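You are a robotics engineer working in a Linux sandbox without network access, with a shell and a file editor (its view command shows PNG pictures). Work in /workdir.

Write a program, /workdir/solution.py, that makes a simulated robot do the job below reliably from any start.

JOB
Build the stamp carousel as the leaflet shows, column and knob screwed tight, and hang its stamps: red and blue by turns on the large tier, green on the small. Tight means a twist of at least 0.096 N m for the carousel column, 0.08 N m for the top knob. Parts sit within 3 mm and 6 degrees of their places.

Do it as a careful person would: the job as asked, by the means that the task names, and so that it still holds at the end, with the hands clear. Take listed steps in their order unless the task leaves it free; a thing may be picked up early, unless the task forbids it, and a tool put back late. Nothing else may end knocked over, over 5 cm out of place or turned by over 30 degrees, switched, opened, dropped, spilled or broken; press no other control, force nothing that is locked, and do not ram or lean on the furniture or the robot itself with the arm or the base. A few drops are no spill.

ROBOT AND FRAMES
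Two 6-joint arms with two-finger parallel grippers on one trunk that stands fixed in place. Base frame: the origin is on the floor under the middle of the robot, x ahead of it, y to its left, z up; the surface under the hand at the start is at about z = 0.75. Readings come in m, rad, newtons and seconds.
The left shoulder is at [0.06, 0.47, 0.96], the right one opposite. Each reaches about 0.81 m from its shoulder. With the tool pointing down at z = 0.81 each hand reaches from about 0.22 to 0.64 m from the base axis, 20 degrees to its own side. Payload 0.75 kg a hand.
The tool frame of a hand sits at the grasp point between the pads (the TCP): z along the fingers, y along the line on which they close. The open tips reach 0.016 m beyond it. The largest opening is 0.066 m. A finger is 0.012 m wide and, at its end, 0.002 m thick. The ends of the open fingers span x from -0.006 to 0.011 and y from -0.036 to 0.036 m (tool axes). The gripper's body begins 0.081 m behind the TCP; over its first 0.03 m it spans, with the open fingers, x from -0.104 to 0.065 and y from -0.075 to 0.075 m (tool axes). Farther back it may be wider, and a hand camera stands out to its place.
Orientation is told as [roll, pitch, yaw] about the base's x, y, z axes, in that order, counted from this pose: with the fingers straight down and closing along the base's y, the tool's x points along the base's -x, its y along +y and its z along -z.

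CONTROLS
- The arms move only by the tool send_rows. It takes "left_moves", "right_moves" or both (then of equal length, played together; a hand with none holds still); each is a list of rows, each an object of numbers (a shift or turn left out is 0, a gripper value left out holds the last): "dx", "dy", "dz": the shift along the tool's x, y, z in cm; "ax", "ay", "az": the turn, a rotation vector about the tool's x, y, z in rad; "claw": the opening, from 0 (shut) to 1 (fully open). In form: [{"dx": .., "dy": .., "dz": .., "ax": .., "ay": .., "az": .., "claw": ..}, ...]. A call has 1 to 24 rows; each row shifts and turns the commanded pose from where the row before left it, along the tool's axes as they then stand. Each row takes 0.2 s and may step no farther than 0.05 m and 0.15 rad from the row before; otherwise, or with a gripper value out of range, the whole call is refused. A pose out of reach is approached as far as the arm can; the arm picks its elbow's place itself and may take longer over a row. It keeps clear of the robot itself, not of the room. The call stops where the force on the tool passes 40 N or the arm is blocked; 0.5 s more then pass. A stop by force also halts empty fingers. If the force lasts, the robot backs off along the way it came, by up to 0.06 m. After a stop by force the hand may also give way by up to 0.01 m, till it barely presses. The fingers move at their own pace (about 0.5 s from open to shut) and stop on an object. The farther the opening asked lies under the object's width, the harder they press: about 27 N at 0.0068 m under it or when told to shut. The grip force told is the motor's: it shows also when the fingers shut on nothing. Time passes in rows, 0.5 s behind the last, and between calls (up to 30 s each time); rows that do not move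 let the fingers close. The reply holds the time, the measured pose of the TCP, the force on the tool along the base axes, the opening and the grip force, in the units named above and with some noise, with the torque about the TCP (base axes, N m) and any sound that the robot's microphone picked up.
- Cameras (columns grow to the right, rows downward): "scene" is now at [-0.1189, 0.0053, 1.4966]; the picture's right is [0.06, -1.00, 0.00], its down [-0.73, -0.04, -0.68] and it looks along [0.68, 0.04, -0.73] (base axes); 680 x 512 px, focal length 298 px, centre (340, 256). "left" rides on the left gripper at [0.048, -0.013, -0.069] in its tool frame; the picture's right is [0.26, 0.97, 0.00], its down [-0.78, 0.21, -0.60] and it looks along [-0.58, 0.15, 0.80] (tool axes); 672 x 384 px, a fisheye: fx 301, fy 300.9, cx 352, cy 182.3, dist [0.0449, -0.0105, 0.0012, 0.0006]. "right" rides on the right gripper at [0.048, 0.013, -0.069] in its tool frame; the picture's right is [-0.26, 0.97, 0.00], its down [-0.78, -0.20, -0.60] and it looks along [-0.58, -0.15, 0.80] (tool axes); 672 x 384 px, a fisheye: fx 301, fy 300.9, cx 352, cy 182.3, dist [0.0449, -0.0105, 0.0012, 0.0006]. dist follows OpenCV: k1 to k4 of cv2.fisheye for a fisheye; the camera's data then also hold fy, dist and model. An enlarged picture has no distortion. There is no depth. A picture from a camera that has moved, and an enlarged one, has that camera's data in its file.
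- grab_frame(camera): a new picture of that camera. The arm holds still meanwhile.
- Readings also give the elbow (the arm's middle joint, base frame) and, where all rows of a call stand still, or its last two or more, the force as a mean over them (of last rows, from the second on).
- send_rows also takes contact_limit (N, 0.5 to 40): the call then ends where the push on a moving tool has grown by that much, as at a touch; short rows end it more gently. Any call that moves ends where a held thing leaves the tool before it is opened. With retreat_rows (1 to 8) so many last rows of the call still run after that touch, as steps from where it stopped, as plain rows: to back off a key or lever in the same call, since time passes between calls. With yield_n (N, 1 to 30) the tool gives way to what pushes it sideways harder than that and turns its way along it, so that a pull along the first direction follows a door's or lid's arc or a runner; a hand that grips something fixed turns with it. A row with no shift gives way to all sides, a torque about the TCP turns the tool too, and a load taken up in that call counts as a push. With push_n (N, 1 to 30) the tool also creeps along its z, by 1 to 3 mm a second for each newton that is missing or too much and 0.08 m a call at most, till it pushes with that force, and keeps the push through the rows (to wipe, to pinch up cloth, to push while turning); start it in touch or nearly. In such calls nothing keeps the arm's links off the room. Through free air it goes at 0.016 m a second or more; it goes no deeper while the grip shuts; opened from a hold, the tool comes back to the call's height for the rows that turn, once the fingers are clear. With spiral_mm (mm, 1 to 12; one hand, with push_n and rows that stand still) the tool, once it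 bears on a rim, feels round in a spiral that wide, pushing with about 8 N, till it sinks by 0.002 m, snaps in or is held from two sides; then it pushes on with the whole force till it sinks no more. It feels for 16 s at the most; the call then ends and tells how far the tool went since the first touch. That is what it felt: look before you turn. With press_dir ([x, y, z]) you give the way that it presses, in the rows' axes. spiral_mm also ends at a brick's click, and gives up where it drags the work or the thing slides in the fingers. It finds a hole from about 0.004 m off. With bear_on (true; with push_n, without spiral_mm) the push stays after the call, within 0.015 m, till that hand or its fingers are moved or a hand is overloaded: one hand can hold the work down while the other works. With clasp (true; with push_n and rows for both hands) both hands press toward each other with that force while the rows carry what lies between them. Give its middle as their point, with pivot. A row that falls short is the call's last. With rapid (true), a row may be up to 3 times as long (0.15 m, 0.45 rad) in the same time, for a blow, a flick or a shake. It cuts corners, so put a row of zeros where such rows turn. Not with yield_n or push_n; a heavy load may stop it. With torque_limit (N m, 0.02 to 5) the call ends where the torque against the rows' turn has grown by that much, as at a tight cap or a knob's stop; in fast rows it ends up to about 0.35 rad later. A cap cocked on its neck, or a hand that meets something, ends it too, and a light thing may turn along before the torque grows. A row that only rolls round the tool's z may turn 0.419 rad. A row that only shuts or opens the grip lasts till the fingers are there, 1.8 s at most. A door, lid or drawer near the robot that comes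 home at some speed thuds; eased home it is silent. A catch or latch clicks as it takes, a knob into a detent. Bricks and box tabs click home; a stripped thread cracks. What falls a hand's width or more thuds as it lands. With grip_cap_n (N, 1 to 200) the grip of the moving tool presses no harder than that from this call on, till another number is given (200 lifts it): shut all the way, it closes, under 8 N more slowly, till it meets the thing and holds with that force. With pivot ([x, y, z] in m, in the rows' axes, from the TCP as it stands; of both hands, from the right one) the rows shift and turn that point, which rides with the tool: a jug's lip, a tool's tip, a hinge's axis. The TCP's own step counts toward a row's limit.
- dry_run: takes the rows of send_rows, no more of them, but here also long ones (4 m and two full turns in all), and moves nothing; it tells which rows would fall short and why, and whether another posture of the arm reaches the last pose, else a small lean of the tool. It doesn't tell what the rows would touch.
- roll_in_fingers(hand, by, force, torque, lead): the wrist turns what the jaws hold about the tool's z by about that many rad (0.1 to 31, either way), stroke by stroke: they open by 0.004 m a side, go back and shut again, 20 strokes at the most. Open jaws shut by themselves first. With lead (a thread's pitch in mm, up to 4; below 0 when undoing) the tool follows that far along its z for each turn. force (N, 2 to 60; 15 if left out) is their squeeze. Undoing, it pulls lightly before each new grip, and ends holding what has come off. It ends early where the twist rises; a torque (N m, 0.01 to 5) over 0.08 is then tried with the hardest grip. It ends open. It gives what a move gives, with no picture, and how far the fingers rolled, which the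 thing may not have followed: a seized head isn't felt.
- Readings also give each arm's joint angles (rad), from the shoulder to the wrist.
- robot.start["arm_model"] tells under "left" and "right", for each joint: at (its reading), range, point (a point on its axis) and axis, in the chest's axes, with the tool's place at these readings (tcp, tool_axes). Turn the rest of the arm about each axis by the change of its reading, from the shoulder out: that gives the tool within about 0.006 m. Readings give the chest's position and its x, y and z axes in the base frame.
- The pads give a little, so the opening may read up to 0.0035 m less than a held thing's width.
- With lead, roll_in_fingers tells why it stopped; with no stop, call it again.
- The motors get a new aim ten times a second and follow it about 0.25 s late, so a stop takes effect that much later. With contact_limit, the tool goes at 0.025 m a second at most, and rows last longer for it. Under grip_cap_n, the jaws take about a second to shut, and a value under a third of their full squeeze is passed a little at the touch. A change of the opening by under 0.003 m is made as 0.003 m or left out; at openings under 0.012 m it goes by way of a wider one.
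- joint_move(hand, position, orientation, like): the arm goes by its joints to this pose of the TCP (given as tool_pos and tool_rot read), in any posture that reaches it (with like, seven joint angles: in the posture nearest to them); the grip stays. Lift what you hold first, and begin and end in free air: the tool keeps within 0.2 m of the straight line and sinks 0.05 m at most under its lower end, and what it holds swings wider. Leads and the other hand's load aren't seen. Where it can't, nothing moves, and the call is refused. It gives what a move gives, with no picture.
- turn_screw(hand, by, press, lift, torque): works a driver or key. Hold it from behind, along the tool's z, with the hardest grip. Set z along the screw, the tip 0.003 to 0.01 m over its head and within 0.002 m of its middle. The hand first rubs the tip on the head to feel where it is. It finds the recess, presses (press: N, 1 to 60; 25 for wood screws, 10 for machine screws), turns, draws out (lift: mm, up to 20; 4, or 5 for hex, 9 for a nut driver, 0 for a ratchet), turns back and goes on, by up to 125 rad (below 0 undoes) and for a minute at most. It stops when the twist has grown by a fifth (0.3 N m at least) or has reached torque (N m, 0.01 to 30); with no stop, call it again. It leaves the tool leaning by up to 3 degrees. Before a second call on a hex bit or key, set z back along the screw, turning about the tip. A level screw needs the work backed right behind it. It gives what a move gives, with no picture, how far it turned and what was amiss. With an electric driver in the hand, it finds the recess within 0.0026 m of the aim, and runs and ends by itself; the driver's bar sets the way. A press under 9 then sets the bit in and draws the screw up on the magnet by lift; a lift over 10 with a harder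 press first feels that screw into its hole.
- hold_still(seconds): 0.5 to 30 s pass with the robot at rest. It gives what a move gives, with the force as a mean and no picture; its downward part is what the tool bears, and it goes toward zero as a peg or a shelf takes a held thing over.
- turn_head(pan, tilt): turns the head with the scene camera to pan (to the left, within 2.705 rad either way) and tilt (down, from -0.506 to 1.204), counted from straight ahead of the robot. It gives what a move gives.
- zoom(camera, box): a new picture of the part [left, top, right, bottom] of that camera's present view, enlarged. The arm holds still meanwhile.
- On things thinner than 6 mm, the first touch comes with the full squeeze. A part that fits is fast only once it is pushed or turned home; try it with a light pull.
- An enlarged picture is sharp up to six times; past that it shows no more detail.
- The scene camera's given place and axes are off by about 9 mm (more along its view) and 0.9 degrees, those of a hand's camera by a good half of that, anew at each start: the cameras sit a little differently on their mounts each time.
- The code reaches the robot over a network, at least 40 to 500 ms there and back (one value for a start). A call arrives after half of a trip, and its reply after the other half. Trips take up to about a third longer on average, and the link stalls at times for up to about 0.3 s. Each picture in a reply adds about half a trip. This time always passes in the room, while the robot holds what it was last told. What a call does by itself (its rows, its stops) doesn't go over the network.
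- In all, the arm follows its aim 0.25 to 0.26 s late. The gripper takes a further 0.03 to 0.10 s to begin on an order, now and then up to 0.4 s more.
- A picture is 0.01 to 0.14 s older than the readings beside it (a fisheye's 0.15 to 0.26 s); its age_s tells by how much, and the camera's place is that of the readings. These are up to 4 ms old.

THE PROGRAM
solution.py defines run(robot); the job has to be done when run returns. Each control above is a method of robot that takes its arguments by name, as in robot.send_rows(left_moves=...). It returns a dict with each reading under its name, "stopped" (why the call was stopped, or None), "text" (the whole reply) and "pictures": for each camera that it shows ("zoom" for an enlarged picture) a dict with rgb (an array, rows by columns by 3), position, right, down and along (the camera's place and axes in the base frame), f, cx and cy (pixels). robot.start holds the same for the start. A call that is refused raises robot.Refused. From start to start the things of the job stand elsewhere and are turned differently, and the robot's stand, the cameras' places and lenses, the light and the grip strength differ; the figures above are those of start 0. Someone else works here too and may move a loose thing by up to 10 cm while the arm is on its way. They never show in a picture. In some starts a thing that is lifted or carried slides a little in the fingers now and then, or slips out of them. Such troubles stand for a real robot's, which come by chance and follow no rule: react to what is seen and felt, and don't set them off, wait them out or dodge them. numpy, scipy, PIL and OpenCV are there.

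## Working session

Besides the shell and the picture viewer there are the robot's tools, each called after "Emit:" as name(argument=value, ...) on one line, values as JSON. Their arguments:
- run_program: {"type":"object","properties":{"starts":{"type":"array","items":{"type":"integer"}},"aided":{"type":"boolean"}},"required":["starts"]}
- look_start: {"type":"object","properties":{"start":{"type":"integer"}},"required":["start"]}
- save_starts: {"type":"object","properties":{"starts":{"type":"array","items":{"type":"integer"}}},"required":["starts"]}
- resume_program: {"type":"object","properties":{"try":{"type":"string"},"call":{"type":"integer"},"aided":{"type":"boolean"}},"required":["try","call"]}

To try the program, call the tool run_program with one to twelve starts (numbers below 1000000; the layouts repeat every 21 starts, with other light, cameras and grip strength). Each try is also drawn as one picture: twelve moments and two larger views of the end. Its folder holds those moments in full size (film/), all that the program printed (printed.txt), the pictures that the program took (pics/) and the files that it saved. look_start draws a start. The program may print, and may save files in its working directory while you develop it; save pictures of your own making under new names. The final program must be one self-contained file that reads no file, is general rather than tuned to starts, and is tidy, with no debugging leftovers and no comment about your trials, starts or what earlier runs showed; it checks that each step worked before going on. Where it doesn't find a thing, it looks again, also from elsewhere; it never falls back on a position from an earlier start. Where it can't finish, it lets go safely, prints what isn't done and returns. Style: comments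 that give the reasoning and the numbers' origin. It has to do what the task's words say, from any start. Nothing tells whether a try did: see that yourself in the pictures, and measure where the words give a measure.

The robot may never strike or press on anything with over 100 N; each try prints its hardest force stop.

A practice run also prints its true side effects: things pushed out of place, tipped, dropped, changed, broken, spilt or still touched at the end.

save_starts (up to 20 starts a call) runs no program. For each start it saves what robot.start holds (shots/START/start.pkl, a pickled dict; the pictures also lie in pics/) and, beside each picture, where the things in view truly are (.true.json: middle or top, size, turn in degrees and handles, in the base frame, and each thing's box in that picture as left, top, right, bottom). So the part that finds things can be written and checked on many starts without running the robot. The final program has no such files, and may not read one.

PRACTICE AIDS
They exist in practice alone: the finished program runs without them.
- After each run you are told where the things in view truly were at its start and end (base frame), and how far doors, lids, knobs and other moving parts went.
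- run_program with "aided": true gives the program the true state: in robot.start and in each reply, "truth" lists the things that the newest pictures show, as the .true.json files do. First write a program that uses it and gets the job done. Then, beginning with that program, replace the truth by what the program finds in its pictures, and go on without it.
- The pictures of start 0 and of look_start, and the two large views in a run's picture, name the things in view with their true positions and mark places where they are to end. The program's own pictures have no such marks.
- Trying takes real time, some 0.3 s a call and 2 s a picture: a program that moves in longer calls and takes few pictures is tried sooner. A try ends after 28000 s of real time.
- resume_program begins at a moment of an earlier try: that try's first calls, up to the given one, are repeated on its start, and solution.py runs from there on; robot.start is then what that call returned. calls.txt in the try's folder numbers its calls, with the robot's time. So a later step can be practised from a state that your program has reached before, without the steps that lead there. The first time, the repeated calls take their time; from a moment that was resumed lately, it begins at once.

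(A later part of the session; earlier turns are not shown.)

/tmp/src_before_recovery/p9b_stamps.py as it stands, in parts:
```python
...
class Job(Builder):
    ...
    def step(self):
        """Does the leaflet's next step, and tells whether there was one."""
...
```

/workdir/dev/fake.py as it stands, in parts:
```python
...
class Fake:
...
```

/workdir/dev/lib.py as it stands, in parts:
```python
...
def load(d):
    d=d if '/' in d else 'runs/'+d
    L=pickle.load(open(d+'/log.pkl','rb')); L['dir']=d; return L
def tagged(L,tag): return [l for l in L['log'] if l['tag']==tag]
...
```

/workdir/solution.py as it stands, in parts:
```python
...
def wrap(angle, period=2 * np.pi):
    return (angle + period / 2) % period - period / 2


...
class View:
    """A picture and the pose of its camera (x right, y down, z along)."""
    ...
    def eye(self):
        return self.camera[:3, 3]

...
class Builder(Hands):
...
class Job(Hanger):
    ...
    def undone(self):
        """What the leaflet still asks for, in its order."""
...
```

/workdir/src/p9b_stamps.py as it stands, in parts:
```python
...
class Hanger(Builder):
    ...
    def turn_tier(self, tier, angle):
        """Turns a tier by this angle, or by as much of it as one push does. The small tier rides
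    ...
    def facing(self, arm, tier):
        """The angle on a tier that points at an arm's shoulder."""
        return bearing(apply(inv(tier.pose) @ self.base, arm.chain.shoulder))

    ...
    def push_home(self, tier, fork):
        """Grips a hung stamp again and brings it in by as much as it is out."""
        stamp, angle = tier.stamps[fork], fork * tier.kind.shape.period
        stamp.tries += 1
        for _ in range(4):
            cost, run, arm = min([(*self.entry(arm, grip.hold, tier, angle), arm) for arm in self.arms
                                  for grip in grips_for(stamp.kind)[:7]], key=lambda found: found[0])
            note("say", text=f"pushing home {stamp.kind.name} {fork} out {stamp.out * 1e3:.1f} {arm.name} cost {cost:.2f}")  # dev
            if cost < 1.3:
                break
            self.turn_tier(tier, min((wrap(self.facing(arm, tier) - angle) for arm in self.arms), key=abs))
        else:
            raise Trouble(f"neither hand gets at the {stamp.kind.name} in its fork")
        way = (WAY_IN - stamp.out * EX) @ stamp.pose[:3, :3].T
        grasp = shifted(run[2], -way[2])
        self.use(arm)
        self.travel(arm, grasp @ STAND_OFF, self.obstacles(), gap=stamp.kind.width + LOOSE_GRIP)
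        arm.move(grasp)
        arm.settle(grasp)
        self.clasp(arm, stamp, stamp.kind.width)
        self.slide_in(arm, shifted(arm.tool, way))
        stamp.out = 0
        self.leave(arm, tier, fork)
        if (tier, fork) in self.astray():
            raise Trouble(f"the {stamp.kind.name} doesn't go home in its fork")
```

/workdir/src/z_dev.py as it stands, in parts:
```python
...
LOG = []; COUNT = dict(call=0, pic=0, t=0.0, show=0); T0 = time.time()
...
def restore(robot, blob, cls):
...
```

```bash
cd /workdir && cat src/p8_handling.py
```

```text
# --------------------------------------------------------------------------------------
# Handling. A part is held across its axis; the tool's lean against that axis is chosen so that
# it suits both where the part is and where it is going.
# --------------------------------------------------------------------------------------
PAD = np.array([1.5, 0, 11]) * MM       # between the pads, 5 mm behind the fingertips
SPIN = np.pi / 12
SPINS = pose(turn(np.arange(24)[:, None] * EZ * SPIN))
LEANS = np.radians([0, 10, 20, 30, 36, 42, 50, 60, 72, 90, 120, 135, 150, 180,
                    -10, -20, -35, -50, -60, -90, -120, -135, -150])
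WIDE, LOOSE_GRIP = 14 * MM, 10 * MM     # what the fingers open by, to take a part and to leave it
AWKWARD = 9.0           # the cost of a plan beyond which the part is rather put elsewhere first
NOWHERE = np.full(3, np.inf)
Plan = namedtuple("Plan", "cost part arm grip")
NO_PLAN = Plan(np.inf, None, None, None)


class Grip(namedtuple("Grip", "lean height width")):
    @property
    def hold(self):
        """The pose in the tool frame of a part that is gripped so."""
        return pose(tool_axes(0, self.lean).T, PAD) @ pose(t=-self.height * EZ)


def grips_for(kind):
    """The ways to grip a kind of part on its way to its place, the best first."""
    leans = sorted(LEANS, key=lambda lean: abs(lean - kind.lean))
    return [Grip(lean, kind.grip, kind.width) for lean in leans]


def any_grips(kind):
    """These, and those that only serve to move it: a stamp that lies awkwardly has its neck free."""
    necks = [Grip(lean, 33 * MM, 8.4 * MM) for lean in (np.pi / 2, -np.pi / 2)]
    return grips_for(kind) + necks * (kind.shape is STAMP)


def lifted(T, *heights):
    return shifted(T, np.array(heights)[:, None] * EZ)


def nearest_spin(T, goal):
    """The pose with goal's origin and axis that takes the least turning from T."""
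    return pose(turn(swing(T[:3, 2], goal[:3, 2])) @ T[:3, :3], goal[:3, 3])


def anyhow(arm, grip):
    """The further cost of a grip, where the part only has to be taken."""
    return 0


def cheapest(plans):
    return min([NO_PLAN, *plans], key=lambda plan: plan.cost)


class Hands(Bench):
    def __init__(self, robot):
        super().__init__(robot)
        self.busy = None                        # the arm that is out; the other one is parked
        self.tried = []                         # the plans begun since the last success
        self.lost_at = NOWHERE                  # where a part that is missing was last
        self.mirages = []                       # the kinds and places of finds that proved wrong

    def use(self, arm):
        if self.busy not in (None, arm):
            self.park(self.busy)
        self.busy = arm

    # ---- planning

    @staticmethod
    def strain(arm, runs):
        """For runs of tool poses, a cost that grows toward the ends of the arm's reach, with the
        turning of its wrist and where the fingers don't close level."""
        q = arm.model.angles(runs)
        ease = arm.model.ease(q).min(-1)
        cost = (0.1 / (np.abs(ease) + 0.03) + 0.1 * (q[:, 0, 3] ** 2 + 0.5 * q[:, 0, 5] ** 2)
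                + 8 * runs[:, 0, 2, 1] ** 2)
        smooth = np.abs(np.diff(q, axis=1)).max((1, 2), initial=0) < 1
        return np.where((ease > 0.03) & smooth, cost, np.inf)

    def best_run(self, arm, runs, gap, obstacles):
        """The cost and the index of the best of some runs of tool poses."""
        strains = self.strain(arm, runs)
        best = np.inf, 0
        for k in np.argsort(strains):
            if strains[k] + 0.25 >= best[0]:
                break
            room = self.clearance(arm, arm.model.angles(runs[k]), gap, obstacles).min()
            if room > 2 * MM:
                best = min(best, (strains[k] + 4 * MM / min(room, 0.015), k))
        return best

    def approach(self, arm, part, grip, *but):
        """The cost of gripping a resting part so, and the tool's poses from the grip up to where the
        fingertips are over the part. They keep 2 mm over the ground if 4 mm higher will do."""
        kind, poses = part.kind, part.pose @ SPINS
        if kind.twin_ends and not part.upright:
            poses = np.vstack([poses, poses @ pose(turn(np.pi * EX), 2 * kind.middle)])
        tools = poses @ inv(grip.hold)
        tools = tools[np.abs(tools[:, 2, 1]) < 0.75]
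        up = unit(EZ - tools[:, 2:3, 1] * tools[:, :3, 1])
        tips = apply(tools, finger_corners(grip.width + WIDE)[:, 0].reshape(-1, 3))[..., 2].min(1)
        rise = np.clip((ground(part.middle) + 2 * MM - tips) / up[:, 2], 0, 4 * MM)
        over = (part.solid.corners()[..., 2].max() + 0.014 - tips) / up[:, 2]
        runs = shifted(tools[:, None], np.linspace(rise, over, 3, axis=1)[..., None] * up[:, None])
        cost, k = self.best_run(arm, runs, grip.width + WIDE, self.obstacles(part, *but))
        return cost, runs[k]

    def way_in(self, kind, arm, hold):
        """The cost of bringing a part to its place in this hold, and the tool's poses for it."""
        raise NotImplementedError

    def suits(self, kind):
        """What each arm and grip costs at the place of a kind's next part."""
        usable = grips_for(kind)
        return lru_cache(None)(
            lambda arm, grip: self.way_in(kind, arm, grip.hold)[0] if grip in usable else np.inf)

    def plan(self, part, suits, *but):
        """The best arm and grip for a part. One that has just gone wrong costs a little more, for
        that may be chance, and much more if it does so again."""
        kind, best = part.kind, NO_PLAN
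        for grip in any_grips(kind):
            for arm in self.arms:
                cost = 2 * (grip.lean - kind.lean) ** 2 + self.tried.count((kind, arm, grip)) ** 3 / 2
                cost += suits(arm, grip) if cost < best.cost else np.inf
                cost += self.approach(arm, part, grip, *but)[0] if cost < best.cost else np.inf
                best = cheapest([best, Plan(cost, part, arm, grip)])
        return best

    def free_spots(self, part, shun=NOWHERE):
        """For each way to rest, the part imagined at places on the board that have room for it and
        are 15 cm from a point to shun. Unless it stands, it is turned eight ways at the roomiest
        four."""
        spots = np.array([(x, y, 0) for x in range(-95, 111, 20) for y in range(-310, 311, 20)]) * MM
        spots = spots[norm(spots - shun) > 0.15]
        obstacles = Rods.join([self.obstacles(part), CAROUSEL.at(self.stand)])
        room = np.min([self.room(spots + z * EZ, obstacles) for z in (0.005, 0.04, 0.07)], axis=0)
        room -= part.kind.shape.radius + 0.012
        nearness = 1 - norm(spots - part.middle)
        near, roomy = (spots[peaks(np.minimum(room, most) * nearness, spots, 0.06, count)]
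                       for most, count in ((0.04, 18), (0.1, 4)))
        return [[Spot(part.kind, pose(t=spot)) for spot in near]] + [
            [Spot(part.kind, pose(t=spot) @ spin @ rest) for spot in roomy for spin in SPINS[::3]]
            for rest in part.kind.rests[1:]]

    def relocate(self, part, limit=np.inf, shun=NOWHERE):
        """Sets a part down where the way on from there costs least, and less than the limit; standing,
        if it can be stood up. Tells whether there was such a place."""
        kind, suits = part.kind, self.suits(part.kind)
        taking = lru_cache(None)(lambda arm, grip: self.approach(arm, part, grip)[0])
        if all(taking(arm, grip) == np.inf for grip in any_grips(kind) for arm in self.arms):
            return False
        for spots in self.free_spots(part, shun)[:1 if part.upright else None]:
            plans = [self.plan(there, taking, part) for there in spots]
            plans = [plan for plan in plans if plan.cost < np.inf]
            # With no direct way on from any, the first will do: it may be turned over there.
            costs = [min(self.plan(plan.part, suits, part).cost + 0.1 * plan.cost, 99)
                     for plan in plans]
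            if min(costs, default=np.inf) < limit:
                plan = plans[np.argmin(costs)]
                there = plan.part  # dev
                note("say", text=f"relocating {kind.name} to {(there.middle * 1e3).round()} tilt {there.pose[2, 2]:.1f} with {plan.arm.name} lean {plan.grip.lean:.2f} at {plan.grip.height * 1e3:.0f} cost {plan.cost:.1f} later {min(costs):.1f}")  # dev
                self.pick(plan._replace(part=part))
                self.set_down(plan.arm, part, [plan.part, *spots])
                return True
        return False

    def in_the_way(self, part):
        """The fewest of its nearest neighbours without which a part could be gripped; the one that
        settles it comes first."""
        near = sorted((other for other in self.loose if other is not part),
                      key=lambda other: other.solid.distance(part.middle))[:5]
        if self.plan(part, anyhow, *near).cost == np.inf:
            return []
        return next(near[:n][::-1] for n in range(6)
                    if self.plan(part, anyhow, *near[:n]).cost < np.inf)

    def free(self, part):
        """Moves one of the neighbours that are in a part's way, and tells whether it did."""
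        return any(self.relocate(other, shun=part.middle) for other in self.in_the_way(part))

    def prepare(self, kind):
        """A plan for taking the handiest part of a kind to its place. If there is no good one, such
        a part is first put elsewhere, or else one that is in its way, or else it is pushed."""
        for _ in range(6):
            parts, suits = [part for part in self.loose if part.kind is kind], self.suits(kind)
            if not parts:
                raise Trouble(f"no {kind.name} is to be found")
            plan = cheapest(self.plan(part, suits) for part in parts)
            note("plan", name=kind.name, cost=plan.cost, arm=plan.arm and plan.arm.name, hold=plan.grip and plan.grip.hold)  # dev
            if plan.cost < AWKWARD or not any(self.relocate(part, plan.cost - 2) for part in parts):
                if plan.cost < np.inf:
                    return plan
                if not any(self.free(part) for part in parts):
                    for part in parts:
                        if kind.hue or part.score > SURE:       # a doubtful find may be clutter
                            self.nudge(part)
                    self.lose(parts[0], "can't be got at")
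        raise Trouble(f"neither hand gets at the {kind.name}")

    def make_room(self):
        """Moves the small parts that the tiers would put out of easy reach."""
        for part in [part for part in self.loose if part.kind.shape.radius < 0.02]:
            suits = self.suits(part.kind) if part.upright else anyhow
            others = self.in_the_way(part)
            later = self.plan(Spot(part.kind, part.pose), suits, part, *others).cost
            if later > self.plan(part, suits, *others).cost + 1.5:
                for _ in others:
                    self.free(part)
                self.relocate(part, min(later - 1, AWKWARD) if part.upright else np.inf)

    # ---- pushing a part that has rolled where the open fingers don't get round it

    def openness(self, part, shifts):
        """How freely a part would lie after each of these shifts, made in turn; or -1 from where it
        meets something. A pushed part rolls on, so it has to keep 5 cm from the board's open edges."""
        obstacles = self.obstacles(part)
        points = apply(part.pose, part.kind.shape.corners[::5]) + shifts[:, None]
        room = self.room(points, obstacles).min(1)
        if ground(part.middle) < 0:
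            room = np.minimum(room, box_distance(points, BOARD_BOX).min(1))
        x, y, _ = (part.middle + shifts).T
        inside = np.minimum(x - BOARD_BOX[0, 0], BOARD_BOX[1, 1] - np.abs(y))
        fits = (room > min(room[0], 0) - MM) & ((inside > min(inside[0], 0.05) - MM) | (inside[0] < 0))
        beyond = norm((points - self.stand[:3, 3])[..., :2]).min(1)
        return np.where(np.minimum.accumulate(fits),
                        np.minimum(room, 0.025) + np.minimum(beyond, 0.13), -1)

    @staticmethod
    def behind(part, side):
        """Tool poses with the shut fingertips 3 mm from a part on this side of it, from 4 mm over
        the ground to the height of a lying stamp's axis."""
        axes = np.array([tool_axes(bearing(side) + yaw, lean) for yaw in np.arange(12) * np.pi / 6
                         for lean in (0, 0.45, 0.8, -0.45)])
        tips = apply(pose(axes), finger_corners(0)[:, 0].reshape(-1, 3))
        floor = ground(part.middle)
        tools = np.vstack([pose(axes, np.r_[part.middle[:2], height]
                                - np.c_[tips.mean(1)[:, :2], tips[..., 2].min(1)])
                           for height in (floor + 4 * MM, min(part.middle[2], floor + 12 * MM))])
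        own = np.vstack([HAND, finger_points(0)])
        for _ in range(50):
            close = part.solid.distance(apply(tools, own)).min(1) < 3 * MM
            tools = shifted(tools, np.outer(close, 2 * MM * side))
        return tools

    def shoves(self, part):
        """The pushes that would leave a part freer, the best first: the number of the side pushed
        from, the direction to that side, and the shift. A push that isn't square may slide off, and
        one from a side just tried counts little."""
        found, lengths = [], np.arange(25) * 5 * MM
        for k in range(16):
            side = heading(bearing(part.pose[:3, 2]) + k * np.pi / 8)
            for slant in (0, 0.5, -0.5):
                shifts = np.outer(lengths, -turn(slant * EZ) @ side)
                gains = self.openness(part, shifts)
                gains = (gains - gains[0] - 0.1 * lengths) / (1 + 2 * abs(slant))
                found += [(gains[n] / 4 ** self.tried.count((part.kind, k)), k, side, shifts[n])
                          for n in (5, 10, 16, 24) if gains[n] > MM]
        return [shove[1:] for shove in sorted(found, key=lambda shove: -shove[0])]

    def nudge(self, part):
        """Pushes a part toward the open, if it can be done; it then has to be looked for anew."""
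        obstacles, starts = self.obstacles(part), {}
        for k, side, shift in self.shoves(part):
            for arm in self.arms:
                if (arm, k) not in starts:
                    tools = self.behind(part, side)
                    tools = tools[self.strain(arm, tools[:, None]) < np.inf]
                    rooms = self.clearance(arm, arm.model.angles(tools), 0, obstacles)
                    starts[arm, k] = tools[rooms > 2 * MM]
                shares = [0, *np.linspace(0, 1, 6), 0.9]
                runs = shifted(starts[arm, k][:, None], np.outer(shares, shift + 3 * MM * unit(shift)))
                runs[:, [0, -1]] = runs[:, [0, -1]] @ pose(t=-0.035 * EZ)
                cost, best = self.best_run(arm, runs, 0, obstacles)
                if cost < np.inf:
                    note("say", text=f"nudging {part.kind.name} {(shift * 1e3).round()} {arm.name} side {k} tool z {runs[best, 0, :3, 2].round(1)}")  # dev
                    self.use(arm)
                    self.tried.append((part.kind, k))
                    self.travel(arm, runs[best, 0], self.obstacles(), gap=0)
                    arm.move(runs[best, 1])
                    arm.move(runs[best, -2], runs[best, -1], pace=SLOW / 4)
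                    part.pushed = shift  # dev
                    self.lose(part, "had to be pushed out")

    # ---- looking from close by

    def screened(self, view, *but):
        """The view, with the known parts but these as things that hide others."""
        parts = [part for part in self.loose + self.fitted if part not in but]
        view.screens = Rods.join([part.kind.shape.core.at(part.pose) for part in parts])
        return view

    @staticmethod
    def close_up(arm):
        view = arm.look()
        view.fingers = Fingers(arm.tool, arm.gap)
        return view

    def lose(self, part, why):
        """Strikes a part off, so that it is looked for anew."""
        for parts in (self.loose, self.stack):
            if part in parts:
                parts.remove(part)
        self.lost_at = part.middle
        self.mirages.append((part.kind, part.middle))
        raise Trouble(f"the {part.kind.name} {why}")

    def find_resting(self, part, view):
        """Refits a part that is about where it was."""
        shape = part.kind.shape
        turns = [0.1 * EZ] if shape.period or not part.upright else []
        fit = locate(shape, part.pose, self.screened(view, part),
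                     spread([4 * MM * EX, 4 * MM * EY, 0.3 * MM * EZ], turns), part.middle)
        show("resting " + part.kind.name, view, shape, fit)  # dev
        note("resting", name=part.kind.name, was=part.pose, now=fit.pose, score=fit.score, seen=fit.seen)  # dev
        best = fit if evidence(fit) > SURE else best_rest(part.kind, fit, [view])
        if evidence(best) > max(evidence(fit) + 0.08, 0.6):
            show("otherwise " + part.kind.name, view, shape, best)  # dev
            part.pose = best.pose
            raise Rethink(f"the {part.kind.name} rests otherwise than thought")
        if fit.score < SEEN or fit.seen < 0.2 or not part.kind.colours(view, fit.pose):
            self.lose(part, "isn't where it was")
        part.pose = fit.pose

    def find_held(self, arm, part, view, fresh=False):
        """Measures how a part sits in the fingers. One picture hardly tells its distance, so the
        fit leans on what is likely: freshly gripped, it is at the height where it stood; later it
        can only have slid down or swung about the pads. A free fit has to do clearly better."""
        kind, tool = part.kind, arm.tool
        T, pad, y = tool @ part.grasp, apply(tool, PAD), tool[:3, 1]
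        axis, across = T[:3, 2], np.cross(y, T[:3, 2])
        self.screened(view, part)

        def fit(start, aside, along, tilt, swinging):
            turns = [tilt * across, swinging * y] + [0.05 * axis] * (kind.shape.period > 0)
            return locate(kind.shape, start, view,
                          spread([aside * MM * across, 0.5 * MM * y, along * MM * axis], turns), pad)

        likely = fit(T, 1, 0.4, 0.01, 0.03) if fresh else fit(T, 0.2, 2, 0.004, 0.03)
        slides = np.arange(0, max(kind.shape.height - apply(inv(T), pad)[2], 0) + 4 * MM, 12 * MM)
        starts = [shifted(T, -slide * axis) for slide in slides]
        if likely.score < 0.65:                 # it may have swung, even till it hangs plumb
            plumb = swing(axis, unit(EZ - y[2] * y)) @ y
            starts += [moved(T, np.r_[0, 0, 0, angle * y], pad)
                       for angle in np.arange(min(plumb, -0.75), max(plumb, 0.75) + 0.1, 0.25)]
        free = max((fit(start, 1.5, 3, 0.03, 0.08) for start in starts), key=gain)
        best = free if merit(free) > merit(likely) + 0.08 and gain(free) > gain(likely) else likely
        show("held " + kind.name, view, kind.shape, best)  # dev
        note("held", name=kind.name + " SLID" * (best is free), was=part.hold, now=inv(tool) @ best.pose, score=best.score, seen=best.seen, other=free.score)  # dev
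        if best.score < SEEN or arm.gap < 3 * MM:
            raise Trouble(f"the {kind.name} isn't to be seen in the fingers")
        part.hold, part.pose = inv(tool) @ best.pose, best.pose
        if fresh or best is free:
            part.grasp = part.hold
        if norm(swing(axis, best.pose[:3, 2])) > 0.3:
            raise Trouble(f"the {kind.name} has swung in the fingers")

    # ---- picking and carrying

    def pick(self, plan):
        _, part, arm, grip = plan
        self.use(arm)
        self.tried.append((part.kind, arm, grip))
        run = self.approach(arm, part, grip)[1]
        self.travel(arm, run[-1], self.obstacles(), gap=grip.width + WIDE)
        before = part.pose
        self.find_resting(part, self.close_up(arm))
        if part.upright:
            run = shifted(run, part.pose[:3, 3] - before[:3, 3])
        else:
            run = part.pose @ inv(before) @ run
            if (run[0] @ grip.hold)[:3, 2] @ part.pose[:3, 2] < 0:
                part.pose = part.pose @ pose(turn(np.pi * EX), 2 * part.kind.middle)
        arm.move(run[-1], run[0])
        arm.settle(run[0])
        self.clasp(arm, part, grip.width)
        part.grip, part.hold = grip, inv(arm.tool) @ part.pose
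        part.hold[1, 3] -= apply(part.hold, grip.height * EZ)[1]
        part.grasp = part.hold
        note("gripped", name=part.kind.name, gap=arm.gap, miss=arm.miss(run[0]), hold=part.hold)  # dev
        # Column and sleeve stand on pegs. If one slides in the fingers, it may still be on its peg.
        floor = ground(part.middle)
        for fresh in (True, False, False):
            arm.move(shifted(arm.tool, 0.02 * EZ))
            self.find_held(arm, part, self.close_up(arm), fresh)
            if part.solid.corners()[..., 2].min() > floor + PEGS.length.max() + MM:
                break

    def clasp(self, arm, part, width):
        """Shuts the fingers on a part where it is that wide. The pads give by up to 3.5 mm."""
        arm.grip(0)
        if not -5 * MM < arm.gap - width < 3 * MM:
            note("say", text=f"missed with gap {arm.gap * 1e3:.1f}")  # dev
            arm.grip(width + WIDE)
            self.lose(part, "wasn't between the fingers")

    def carry(self, arm, part, tool):
        self.travel(arm, tool, self.obstacles(part), load=part.kind.shape.solid.at(part.hold))
        part.pose = arm.tool @ part.hold

    @staticmethod
    def let_go(arm, part):
        arm.grip(part.grip.width + LOOSE_GRIP)
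        part.pose, part.hold = arm.tool @ part.hold, None

    def set_down(self, arm, part, spots):
        """Puts a held part at the first of these spots that its hold allows."""
        grip = part.grip._replace(lean=np.arctan2(-part.hold[0, 2], -part.hold[2, 2]))
        for there in spots:
            cost, run = self.approach(arm, there, grip, part)
            if cost < np.inf:
                break
        else:
            raise Trouble(f"the {part.kind.name} can't be put down")
        axes = nearest_spin(run[0] @ part.hold, run[0] @ grip.hold)[:3, :3]
        goal = pose(axes, there.middle - axes @ part.kind.middle)
        self.carry(arm, part, shifted(goal, 0.025 * EZ) @ inv(part.hold))
        with suppress(Trouble):                 # even unseen, it is better lowered than let fall
            self.find_held(arm, part, self.close_up(arm))
        goal = nearest_spin(part.pose, goal)
        arm.move(goal @ inv(part.hold))
        self.let_go(arm, part)
        part.pose = goal
        self.withdraw(arm)
```

```bash
cd /workdir && cat dev/plan_all.py dev/plan_from.py dev/fake.py src/z_dev.py build.py
```

```text
"""whole job on the stand-in for stored layouts"""
exec(open('/workdir/dev/lib.py').read()); exec(open('/workdir/dev/fake.py').read())
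blind(); SAG*=0; FRICTION*=0
_sw=Builder.sweep
def sweep(s,arm,*a,**k):
    _sw(s,arm,*a,**k); shut=arm.gap<.03
    if shut and len(s.stack)==7: s.turned=getattr(s,'turned',0)+a[2]-a[1]; return .2*(s.turned>36)
    return .3*shut
Builder.sweep=sweep
Builder.check_seat=Builder.sight_stand=Hanger.sight_tiers=Hanger.portrait=lambda *a,**k:None
Hanger.sight_tier=lambda s,t,v,d,*b:np.zeros(3)
Hands.clasp=lambda s,arm,part,w:arm.grip(0)
_miss=Arm.miss
Arm.miss=lambda arm,T:_miss(arm,T)*[1,1,0]
locate=lambda shape,T,*a,**k:Fit(T,1,1,1,100,None)
def layout(n):
    d=pickle.load(open(f'dev/lay{n}.pkl','rb')); F=Fake(pickle.load(open(f'shots/{n}/start.pkl','rb'))); b=Job(F); b.base=d['base']
    for a in b.arms: a.model.base=b.base; a.anchor(b.parking(a))
    for k,T,s in d['parts']:
        if k=='column': T=pose(t=(.111,.313,0))
        if k=='sleeve' and n in(12,14): T=pose(t=(.135,.38,-.012))
        if k=='sleeve' and n==3: T=shifted(T,[0,.002,0])
        b.loose.append(Part(KINDS[k],T,s))
    def width(name):
        a=[a for a in b.arms if a.name==name][0]; p=apply(a.chain.tool(a.q),PAD); p=apply(b.base,p)
        return min([(q.solid.distance(p),q.kind.width) for q in b.loose+b.fitted if q.solid.distance(p)<.003],default=(0,0))[1]
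    F.width=width; return F,b
def play(F,b,n=''):
    out=[]; t0=time.time()
    try:
        while b.undone():
            LOG.clear(); t=F.t; b.step(); b.tried=[]
            s=''
            for l in LOG:
                if l['tag']=='plan': s+=f" {l['name'][:3]}:"+(f"{l['arm'][0]}{np.degrees(np.arctan2(-l['hold'][0,2],-l['hold'][2,2])):.0f}({l['cost']:.1f})" if l['arm'] else 'NONE')
                if l['tag']=='say' and l['text'].startswith('pushed'): s+=' p'+l['text'].split('with ')[1][0]
                if l['tag']=='say' and l['text'].startswith(('reloc','turning')): s+=' ['+l['text']+']'
            out.append(s+f' {F.t-t:.0f}s')
    except Trouble as e: out.append(f' TROUBLE {e} '+str([x.split(', in ')[1] for x in traceback.format_exc().split('\n') if ', in ' in x][1:]))
    print(n,f'{F.t:.0f}s {F.calls} calls cpu {time.time()-t0:.0f}:',','.join(out),flush=True)
if __name__=='__main__':
  for n in map(int,sys.argv[1:]): play(*layout(n),n)
"""stand-in from a run's checkpoint: plan_from.py RUN label [steps]"""
import sys; _a=sys.argv; __name__='x'; exec(open('/workdir/dev/plan_all.py').read())
L=load(_a[1]); s=[s for s in tagged(L,'state') if s['label']==_a[2]][-1]['state']
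F=Fake(L['start'],[a['reply'] for a in s['arms']]); b=restore(F,copy.deepcopy(dict(start=L['start'],state=s)),Job)
for a in b.arms: a.aim=a.q
def width(name):
    a=[a for a in b.arms if a.name==name][0]; p=apply(a.tool,PAD)
    return min([(q.solid.distance(p),q.kind.width) for q in b.loose+b.fitted if q.solid.distance(p)<.003],default=(0,0))[1]
F.width=width
for n in range(int(_a[3]) if len(_a)>3 else 1):
    LOG.clear(); t0=time.time(); before=list(b.loose)
    try: b.step(); res='ok'
    except Trouble as e:
        res=f'TROUBLE {e}'
        for p in before:
            if hasattr(p,'pushed'): p.pose=shifted(p.pose,p.pushed); del p.pushed; b.loose.append(p)
        b.clear_hands()
    print([l['text'] for l in LOG if l['tag']=='say' and l['text'].startswith(('reloc','nudg'))],[(l['name'],round(l['cost'],1)) for l in LOG if l['tag']=='plan'],res,f'cpu {time.time()-t0:.0f}',flush=True)
    if not b.undone(): break
"""kinematic stand-in: rows are followed exactly, pictures are blank. exec after lib.py"""
class Fake:
    Refused=RuntimeError
    def __init__(s,start,replies=None):
        s.start=start; s.t=0; s.calls=0; s.T={}; s.gap={}; s.width=lambda name:0; s.floor=lambda name,T:T
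        for k,n in enumerate(('left','right')):
            r=replies[k] if replies else start
            s.T[n]=pose(Rotation.from_euler('xyz',r[n+'_tool_rot']).as_matrix()@TOOL_DOWN,r[n+'_tool_pos']); s.gap[n]=r[n+'_finger_gap']
    def reply(s,**more):
        s.calls+=1; r=dict(t=s.t,stopped=None,text='',pictures={})
        for n,T in s.T.items():
            r.update({n+'_tool_pos':T[:3,3].copy(),n+'_tool_rot':Rotation.from_matrix(T[:3,:3]@TOOL_DOWN).as_euler('xyz'),n+'_finger_gap':s.gap[n],n+'_joint angles':[0]*7,n+'_force':[0,0,0],n+'_ft_torque':[0,0,0],n+'_grip_force':0})
        r.update(more); return r
    def send_rows(s,left_moves=None,right_moves=None,**kw):
        for n,rows in (('left',left_moves),('right',right_moves)):
            assert rows is None or 1<=len(rows)<=24
            for r in rows or []:
                d=np.array([r.get(k,0) for k in('dx','dy','dz')])/100; a=np.array([r.get(k,0) for k in('ax','ay','az')])
                assert np.isfinite(d).all() and norm(d)<=.05 and (norm(a)<=.15 or (norm(a[:2])==0 and norm(a)<=.419)),r
                s.T[n]=s.T[n]@pose(turn(a),d); s.t+=.2
                if 'claw' in r: assert 0<=r['claw']<=1; s.gap[n]=max(r['claw']*OPEN,s.width(n) if r['claw']==0 else 0)
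        s.t+=.8; return s.reply()
    def joint_move(s,hand,position,orientation,like=None):
        s.T[hand]=pose(Rotation.from_euler('xyz',orientation).as_matrix()@TOOL_DOWN,position); s.t+=2; return s.reply()
    def hold_still(s,seconds): s.t+=seconds; return s.reply()
def blind():
    global peek,show
    Arm.look=lambda arm: View(arm.lens,arm.model.camera(arm.q))
    Hands.find_resting=Hands.find_held=Builder.sight_stack=lambda *a,**k:None
    peek=show=lambda *a,**k:None


# ---- development hooks (left out of the final program)
import pickle, time, traceback, os
LOG = []; COUNT = dict(call=0, pic=0, t=0.0, show=0); T0 = time.time()
def note(tag, **kw):
    LOG.append(dict(tag=tag, call=COUNT['call'], pic=COUNT['pic'], t=COUNT['t'], real=time.time() - T0, **pickle.loads(pickle.dumps(kw))))
def show(tag, view, shape, fit, size=360):
    P, uv, _ = view.trace(shape, fit.pose, 3); uv = uv[view.sees(P)]
    note('fit', what=tag, pose=fit.pose, score=fit.score, seen=fit.seen, camera=view.camera, n=COUNT['show'])
    if not len(uv): uv = np.array([[0, 0], view.size])
    c = (uv.min(0) + uv.max(0)) / 2; s = size / ((uv.max(0) - uv.min(0)).max() * 1.25 + 20)
    M = np.array([[s, 0, size / 2 - s * c[0]], [0, s, size / 2 - s * c[1]]])
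    im = cv2.warpAffine((255 * (view.rgb[:, :, ::-1] / 255.) ** 0.7).astype(np.uint8), M, (size, size), flags=cv2.INTER_CUBIC)
    for p in uv @ M[:, :2].T + M[:, 2]: cv2.circle(im, (int(round(p[0])), int(round(p[1]))), 1, (255, 0, 255), -1)
    cv2.putText(im, f"{COUNT['show']} c{COUNT['call']} {tag} {fit.score:.2f} {fit.seen:.2f}", (3, 14), 0, 0.45, (0, 255, 255))
    SHOWN.append(cv2.imencode('.jpg', im, [1, 85])[1]); COUNT['show'] += 1
SHOWN = []
class Logged:
    def __init__(s, robot): s._r = robot; s.start = robot.start; s.Refused = robot.Refused
    def __getattr__(s, name):
        def call(**kw):
            r = getattr(s._r, name)(**kw); COUNT['call'] += 1; COUNT['pic'] += len(r.get('pictures') or {}); COUNT['t'] = r.get('t', COUNT['t'])
            note('call', name=name, kw=kw, reply={k: (v if k != 'pictures' else {c: {a: b for a, b in p.items() if a != 'rgb'} for c, p in v.items()}) for k, v in r.items()})
            return r
        return call
def logged(main):
    def run(robot):
        proxy = Logged(robot)
        try: main(proxy)
        except Exception: tb = traceback.format_exc(); note('crash', text=tb); print(tb.strip().split('\n')[-1], [x.split(', in ')[1] for x in tb.split('\n') if ', in ' in x][2:])
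        finally:
            start = {k: (v if k != 'pictures' else {c: {a: b for a, b in p.items() if a != 'rgb'} for c, p in v.items()}) for k, v in proxy.start.items()}
            pickle.dump(dict(log=LOG, shown=SHOWN, start=start), open('log.pkl', 'wb'))
    return run
def checkpoint(b, label):
    pack = lambda p: dict(name=p.kind.name, pose=p.pose, score=p.score, slack=p.slack, out=p.out, tries=p.tries, stamps={k: pack(s) for k, s in p.stamps.items()})
    note('state', label=label, state=dict(base=b.base, stand=b.stand, loose=[pack(p) for p in b.loose], stack=[pack(p) for p in b.stack], busy=b.busy and b.busy.name,
         arms=[dict(aim=a.aim, errors=a.model.errors, sightings=a.model.sightings, tips=a.model.tips_seen, reply={k: v for k, v in a.reply.items() if k != 'pictures'}) for a in b.arms]))
def restore(robot, blob, cls):
    import base64, zlib
    d = pickle.loads(zlib.decompress(base64.b64decode(blob))) if isinstance(blob, str) else blob
    start, s = d['start'], d['state']
    for c, p in start['pictures'].items(): p['rgb'] = np.zeros((512, 680, 3) if c == 'scene' else (384, 672, 3), np.uint8)
    robot.start = start
    b = cls(robot); b.base, b.stand = s['base'], s['stand']
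    def unpack(x):
        p = Part(KINDS[x['name']], x['pose'], x['score']); p.slack = x['slack']; p.out, p.tries = x.get('out', 0), x.get('tries', 0); p.stamps = {k: unpack(y) for k, y in x['stamps'].items()}; return p
    if 'fitted' in s:
        old = lambda ps, x, slack: dict(name=x[0], pose=x[1], score=x[2], slack=slack and x[0] in ('column', 'knob'), stamps={k: old(ps, ps[i], False) for k, i in x[4].items()})
        s['loose'], s['stack'] = [old(s['loose'], x, True) for x in s['loose']], [old(s['fitted'], x, False) for x in s['fitted'][:7]]
    b.loose, b.stack = [unpack(x) for x in s['loose']], [unpack(x) for x in s['stack']]
    for a, x in zip(b.arms, s['arms']):
        a.aim, a.model.errors, a.model.sightings, a.model.tips_seen, a.model.base = x['aim'], x['errors'], x['sightings'], x['tips'], b.base
        a.take(x['reply']); a.calibrated = True
        if len(a.model.errors) < 23: a.model.errors = np.r_[a.model.errors, 0, 0, 0]; a.model.fit()
        if a.name == s['busy']: b.busy = a
    return b
STATE, STOP = None, 99
def where(arm, part, tag):
    P = arm.tool @ part.hold; r = arm.reply
    note('where', what=tag, p=P[:3, 3] * 1000, axis=P[:3, 2], f=r[arm.name + '_force'], tq=r[arm.name + '_ft_torque'], gap=arm.gap, q=arm.q, text=r['text'], stopped=r['stopped'])
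def peek(b, z0=0.0, z1=0.2, r=0.05):
    v = b.scene(box_points((-r, -r, z0), (r, r, z1), 1)); im = v.rgb[:, :, ::-1].copy()
    cv2.putText(im, f"{COUNT['show']} c{COUNT['call']}", (3, 14), 0, 0.45, (0, 255, 255))
    SHOWN.append(cv2.imencode('.jpg', cv2.resize(im, (478, 360), interpolation=cv2.INTER_AREA)[:, 59:419], [1, 85])[1]); note('fit', what='peek', score=0, seen=0, n=COUNT['show']); COUNT['show'] += 1
"""build.py [experiment.py] [run:label] | final"""
import sys,glob,re,pickle,base64,zlib
src=''.join(open(f).read() for f in sorted(glob.glob('/workdir/src/p*.py')))
if sys.argv[1:]==['final']: src=''.join(l for l in src.splitlines(True) if not l.rstrip().endswith('# dev'))
else:
    src+=open('/workdir/src/z_dev.py').read()
    for f in sys.argv[1:]:
        if ':' in f:
            d,label=f.split(':'); L=pickle.load(open(f'/workdir/runs/{d}/log.pkl','rb'))
            s=[l for l in L['log'] if l['tag']=='state' and l['label']==label][-1]; print('resume',d,'call',s['call'])
            src+='\nSTATE = %r\n'%base64.b64encode(zlib.compress(pickle.dumps(dict(start=L['start'],state=s['state'])))).decode()
        else: src+='\n'+open(f).read()
    src+='\nrun = logged(run)\n'
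open('/workdir/solution.py','w').write(src); compile(src,'solution.py','exec')
```

```bash
cd /workdir && python3 - <<'E'
p='src/p9b_stamps.py'; s=open(p).read()
s=s.replace("""            self.turn_tier(tier, min((wrap(self.facing(arm, tier) - angle) for arm in self.arms), key=abs))
""","""            asides = [wrap(self.facing(arm, tier) - angle) for arm in self.arms]
            self.turn_tier(tier, min(asides, key=abs))
""")
open(p,'w').write(s)
p='dev/plan_all.py'; s=open(p).read()
s=s.replace("Builder.check_seat=Builder.sight_stand=Hanger.sight_tiers=Hanger.portrait=lambda *a,**k:None","Builder.check_seat=Builder.sight_stand=Hanger.sight_tiers=lambda *a,**k:None\nHanger.portrait=lambda s:View(s.arms[0].lens,np.eye(4))")
open(p,'w').write(s)
E
python3 build.py final; awk 'length>104' solution.py
cat > dev/plan_home.py <<'E'
"""push_home on the stand-in with a full carousel: plan_home.py RUN"""
import sys; _a=sys.argv; __name__='x'; exec(open('/workdir/dev/plan_all.py').read())
L=load(_a[1]); states=tagged(L,'state'); print([s['label'] for s in states][-5:])
s=states[-1]['state']
for level,fork in [(2,0),(2,3),(2,5),(4,0),(4,1),(4,2)]:
    F=Fake(L['start'],[a['reply'] for a in s['arms']]); b=restore(F,copy.deepcopy(dict(start=L['start'],state=s)),Job)
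    for a in b.arms: a.aim=a.q
    F.width=lambda name:0
    b.stack[level].stamps[fork].out=.003
    LOG.clear(); t0=time.time()
    try: b.step(); res='ok'
    except Trouble as e: res=f'TROUBLE {e}'
    print(level,fork,[l['text'] for l in LOG if l['tag']=='say'],res,f'{F.t:.0f}s cpu {time.time()-t0:.0f}',b.undone(),flush=True)
E
(timeout 550 python3 dev/plan_all.py 9 > /tmp/pa9.txt 2>&1 &) ; timeout 550 python3 dev/plan_home.py 026_start10514; cat /tmp/pa9.txt
```

```text
['step17', 'step18', 'step19', 'step19', 'stock932']
2 0 ['pushing home blue stamp 0 out 3.0 right cost 0.65', 'in fork, miss [-0. -0. -0.]', 'out 0.0 seen 1.00'] ok 28s cpu 1 []
2 3 ['pushing home red stamp 3 out 3.0 left cost 1.01', 'in fork, miss [ 0. -0.  0.]', 'out 0.0 seen 1.00'] ok 28s cpu 1 []
2 5 ['pushing home red stamp 5 out 3.0 left cost 0.67', 'in fork, miss [ 0. -0.  0.]', 'out 0.0 seen 1.00'] ok 21s cpu 1 []
4 0 ['pushing home green stamp 0 out 3.0 left cost 0.44', 'in fork, miss [ 0. -0.  0.]', 'out 0.0 seen 1.00'] ok 20s cpu 0 []
4 1 ['pushing home green stamp 1 out 3.0 left cost 0.45', 'in fork, miss [ 0. -0.  0.]', 'out 0.0 seen 1.00'] ok 21s cpu 1 []
4 2 ['pushing home green stamp 2 out 3.0 left cost 0.51', 'in fork, miss [ 0. -0. -0.]', 'out 0.0 seen 1.00'] ok 24s cpu 2 []
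```

```bash
cd /workdir && sleep 30; cat /tmp/pa9.txt; timeout 500 python3 dev/plan_from.py 026_start16818 stock757 5; cat /tmp/pa9.txt
```

```text
[] [('blue stamp', np.float64(5.0))] ok cpu 9
[] [('green stamp', np.float64(1.1))] ok cpu 3
[] [('green stamp', np.float64(1.2))] ok cpu 3
[] [('green stamp', np.float64(1.3))] ok cpu 3
[] [('green stamp', np.float64(1.4))] ok cpu 2
```

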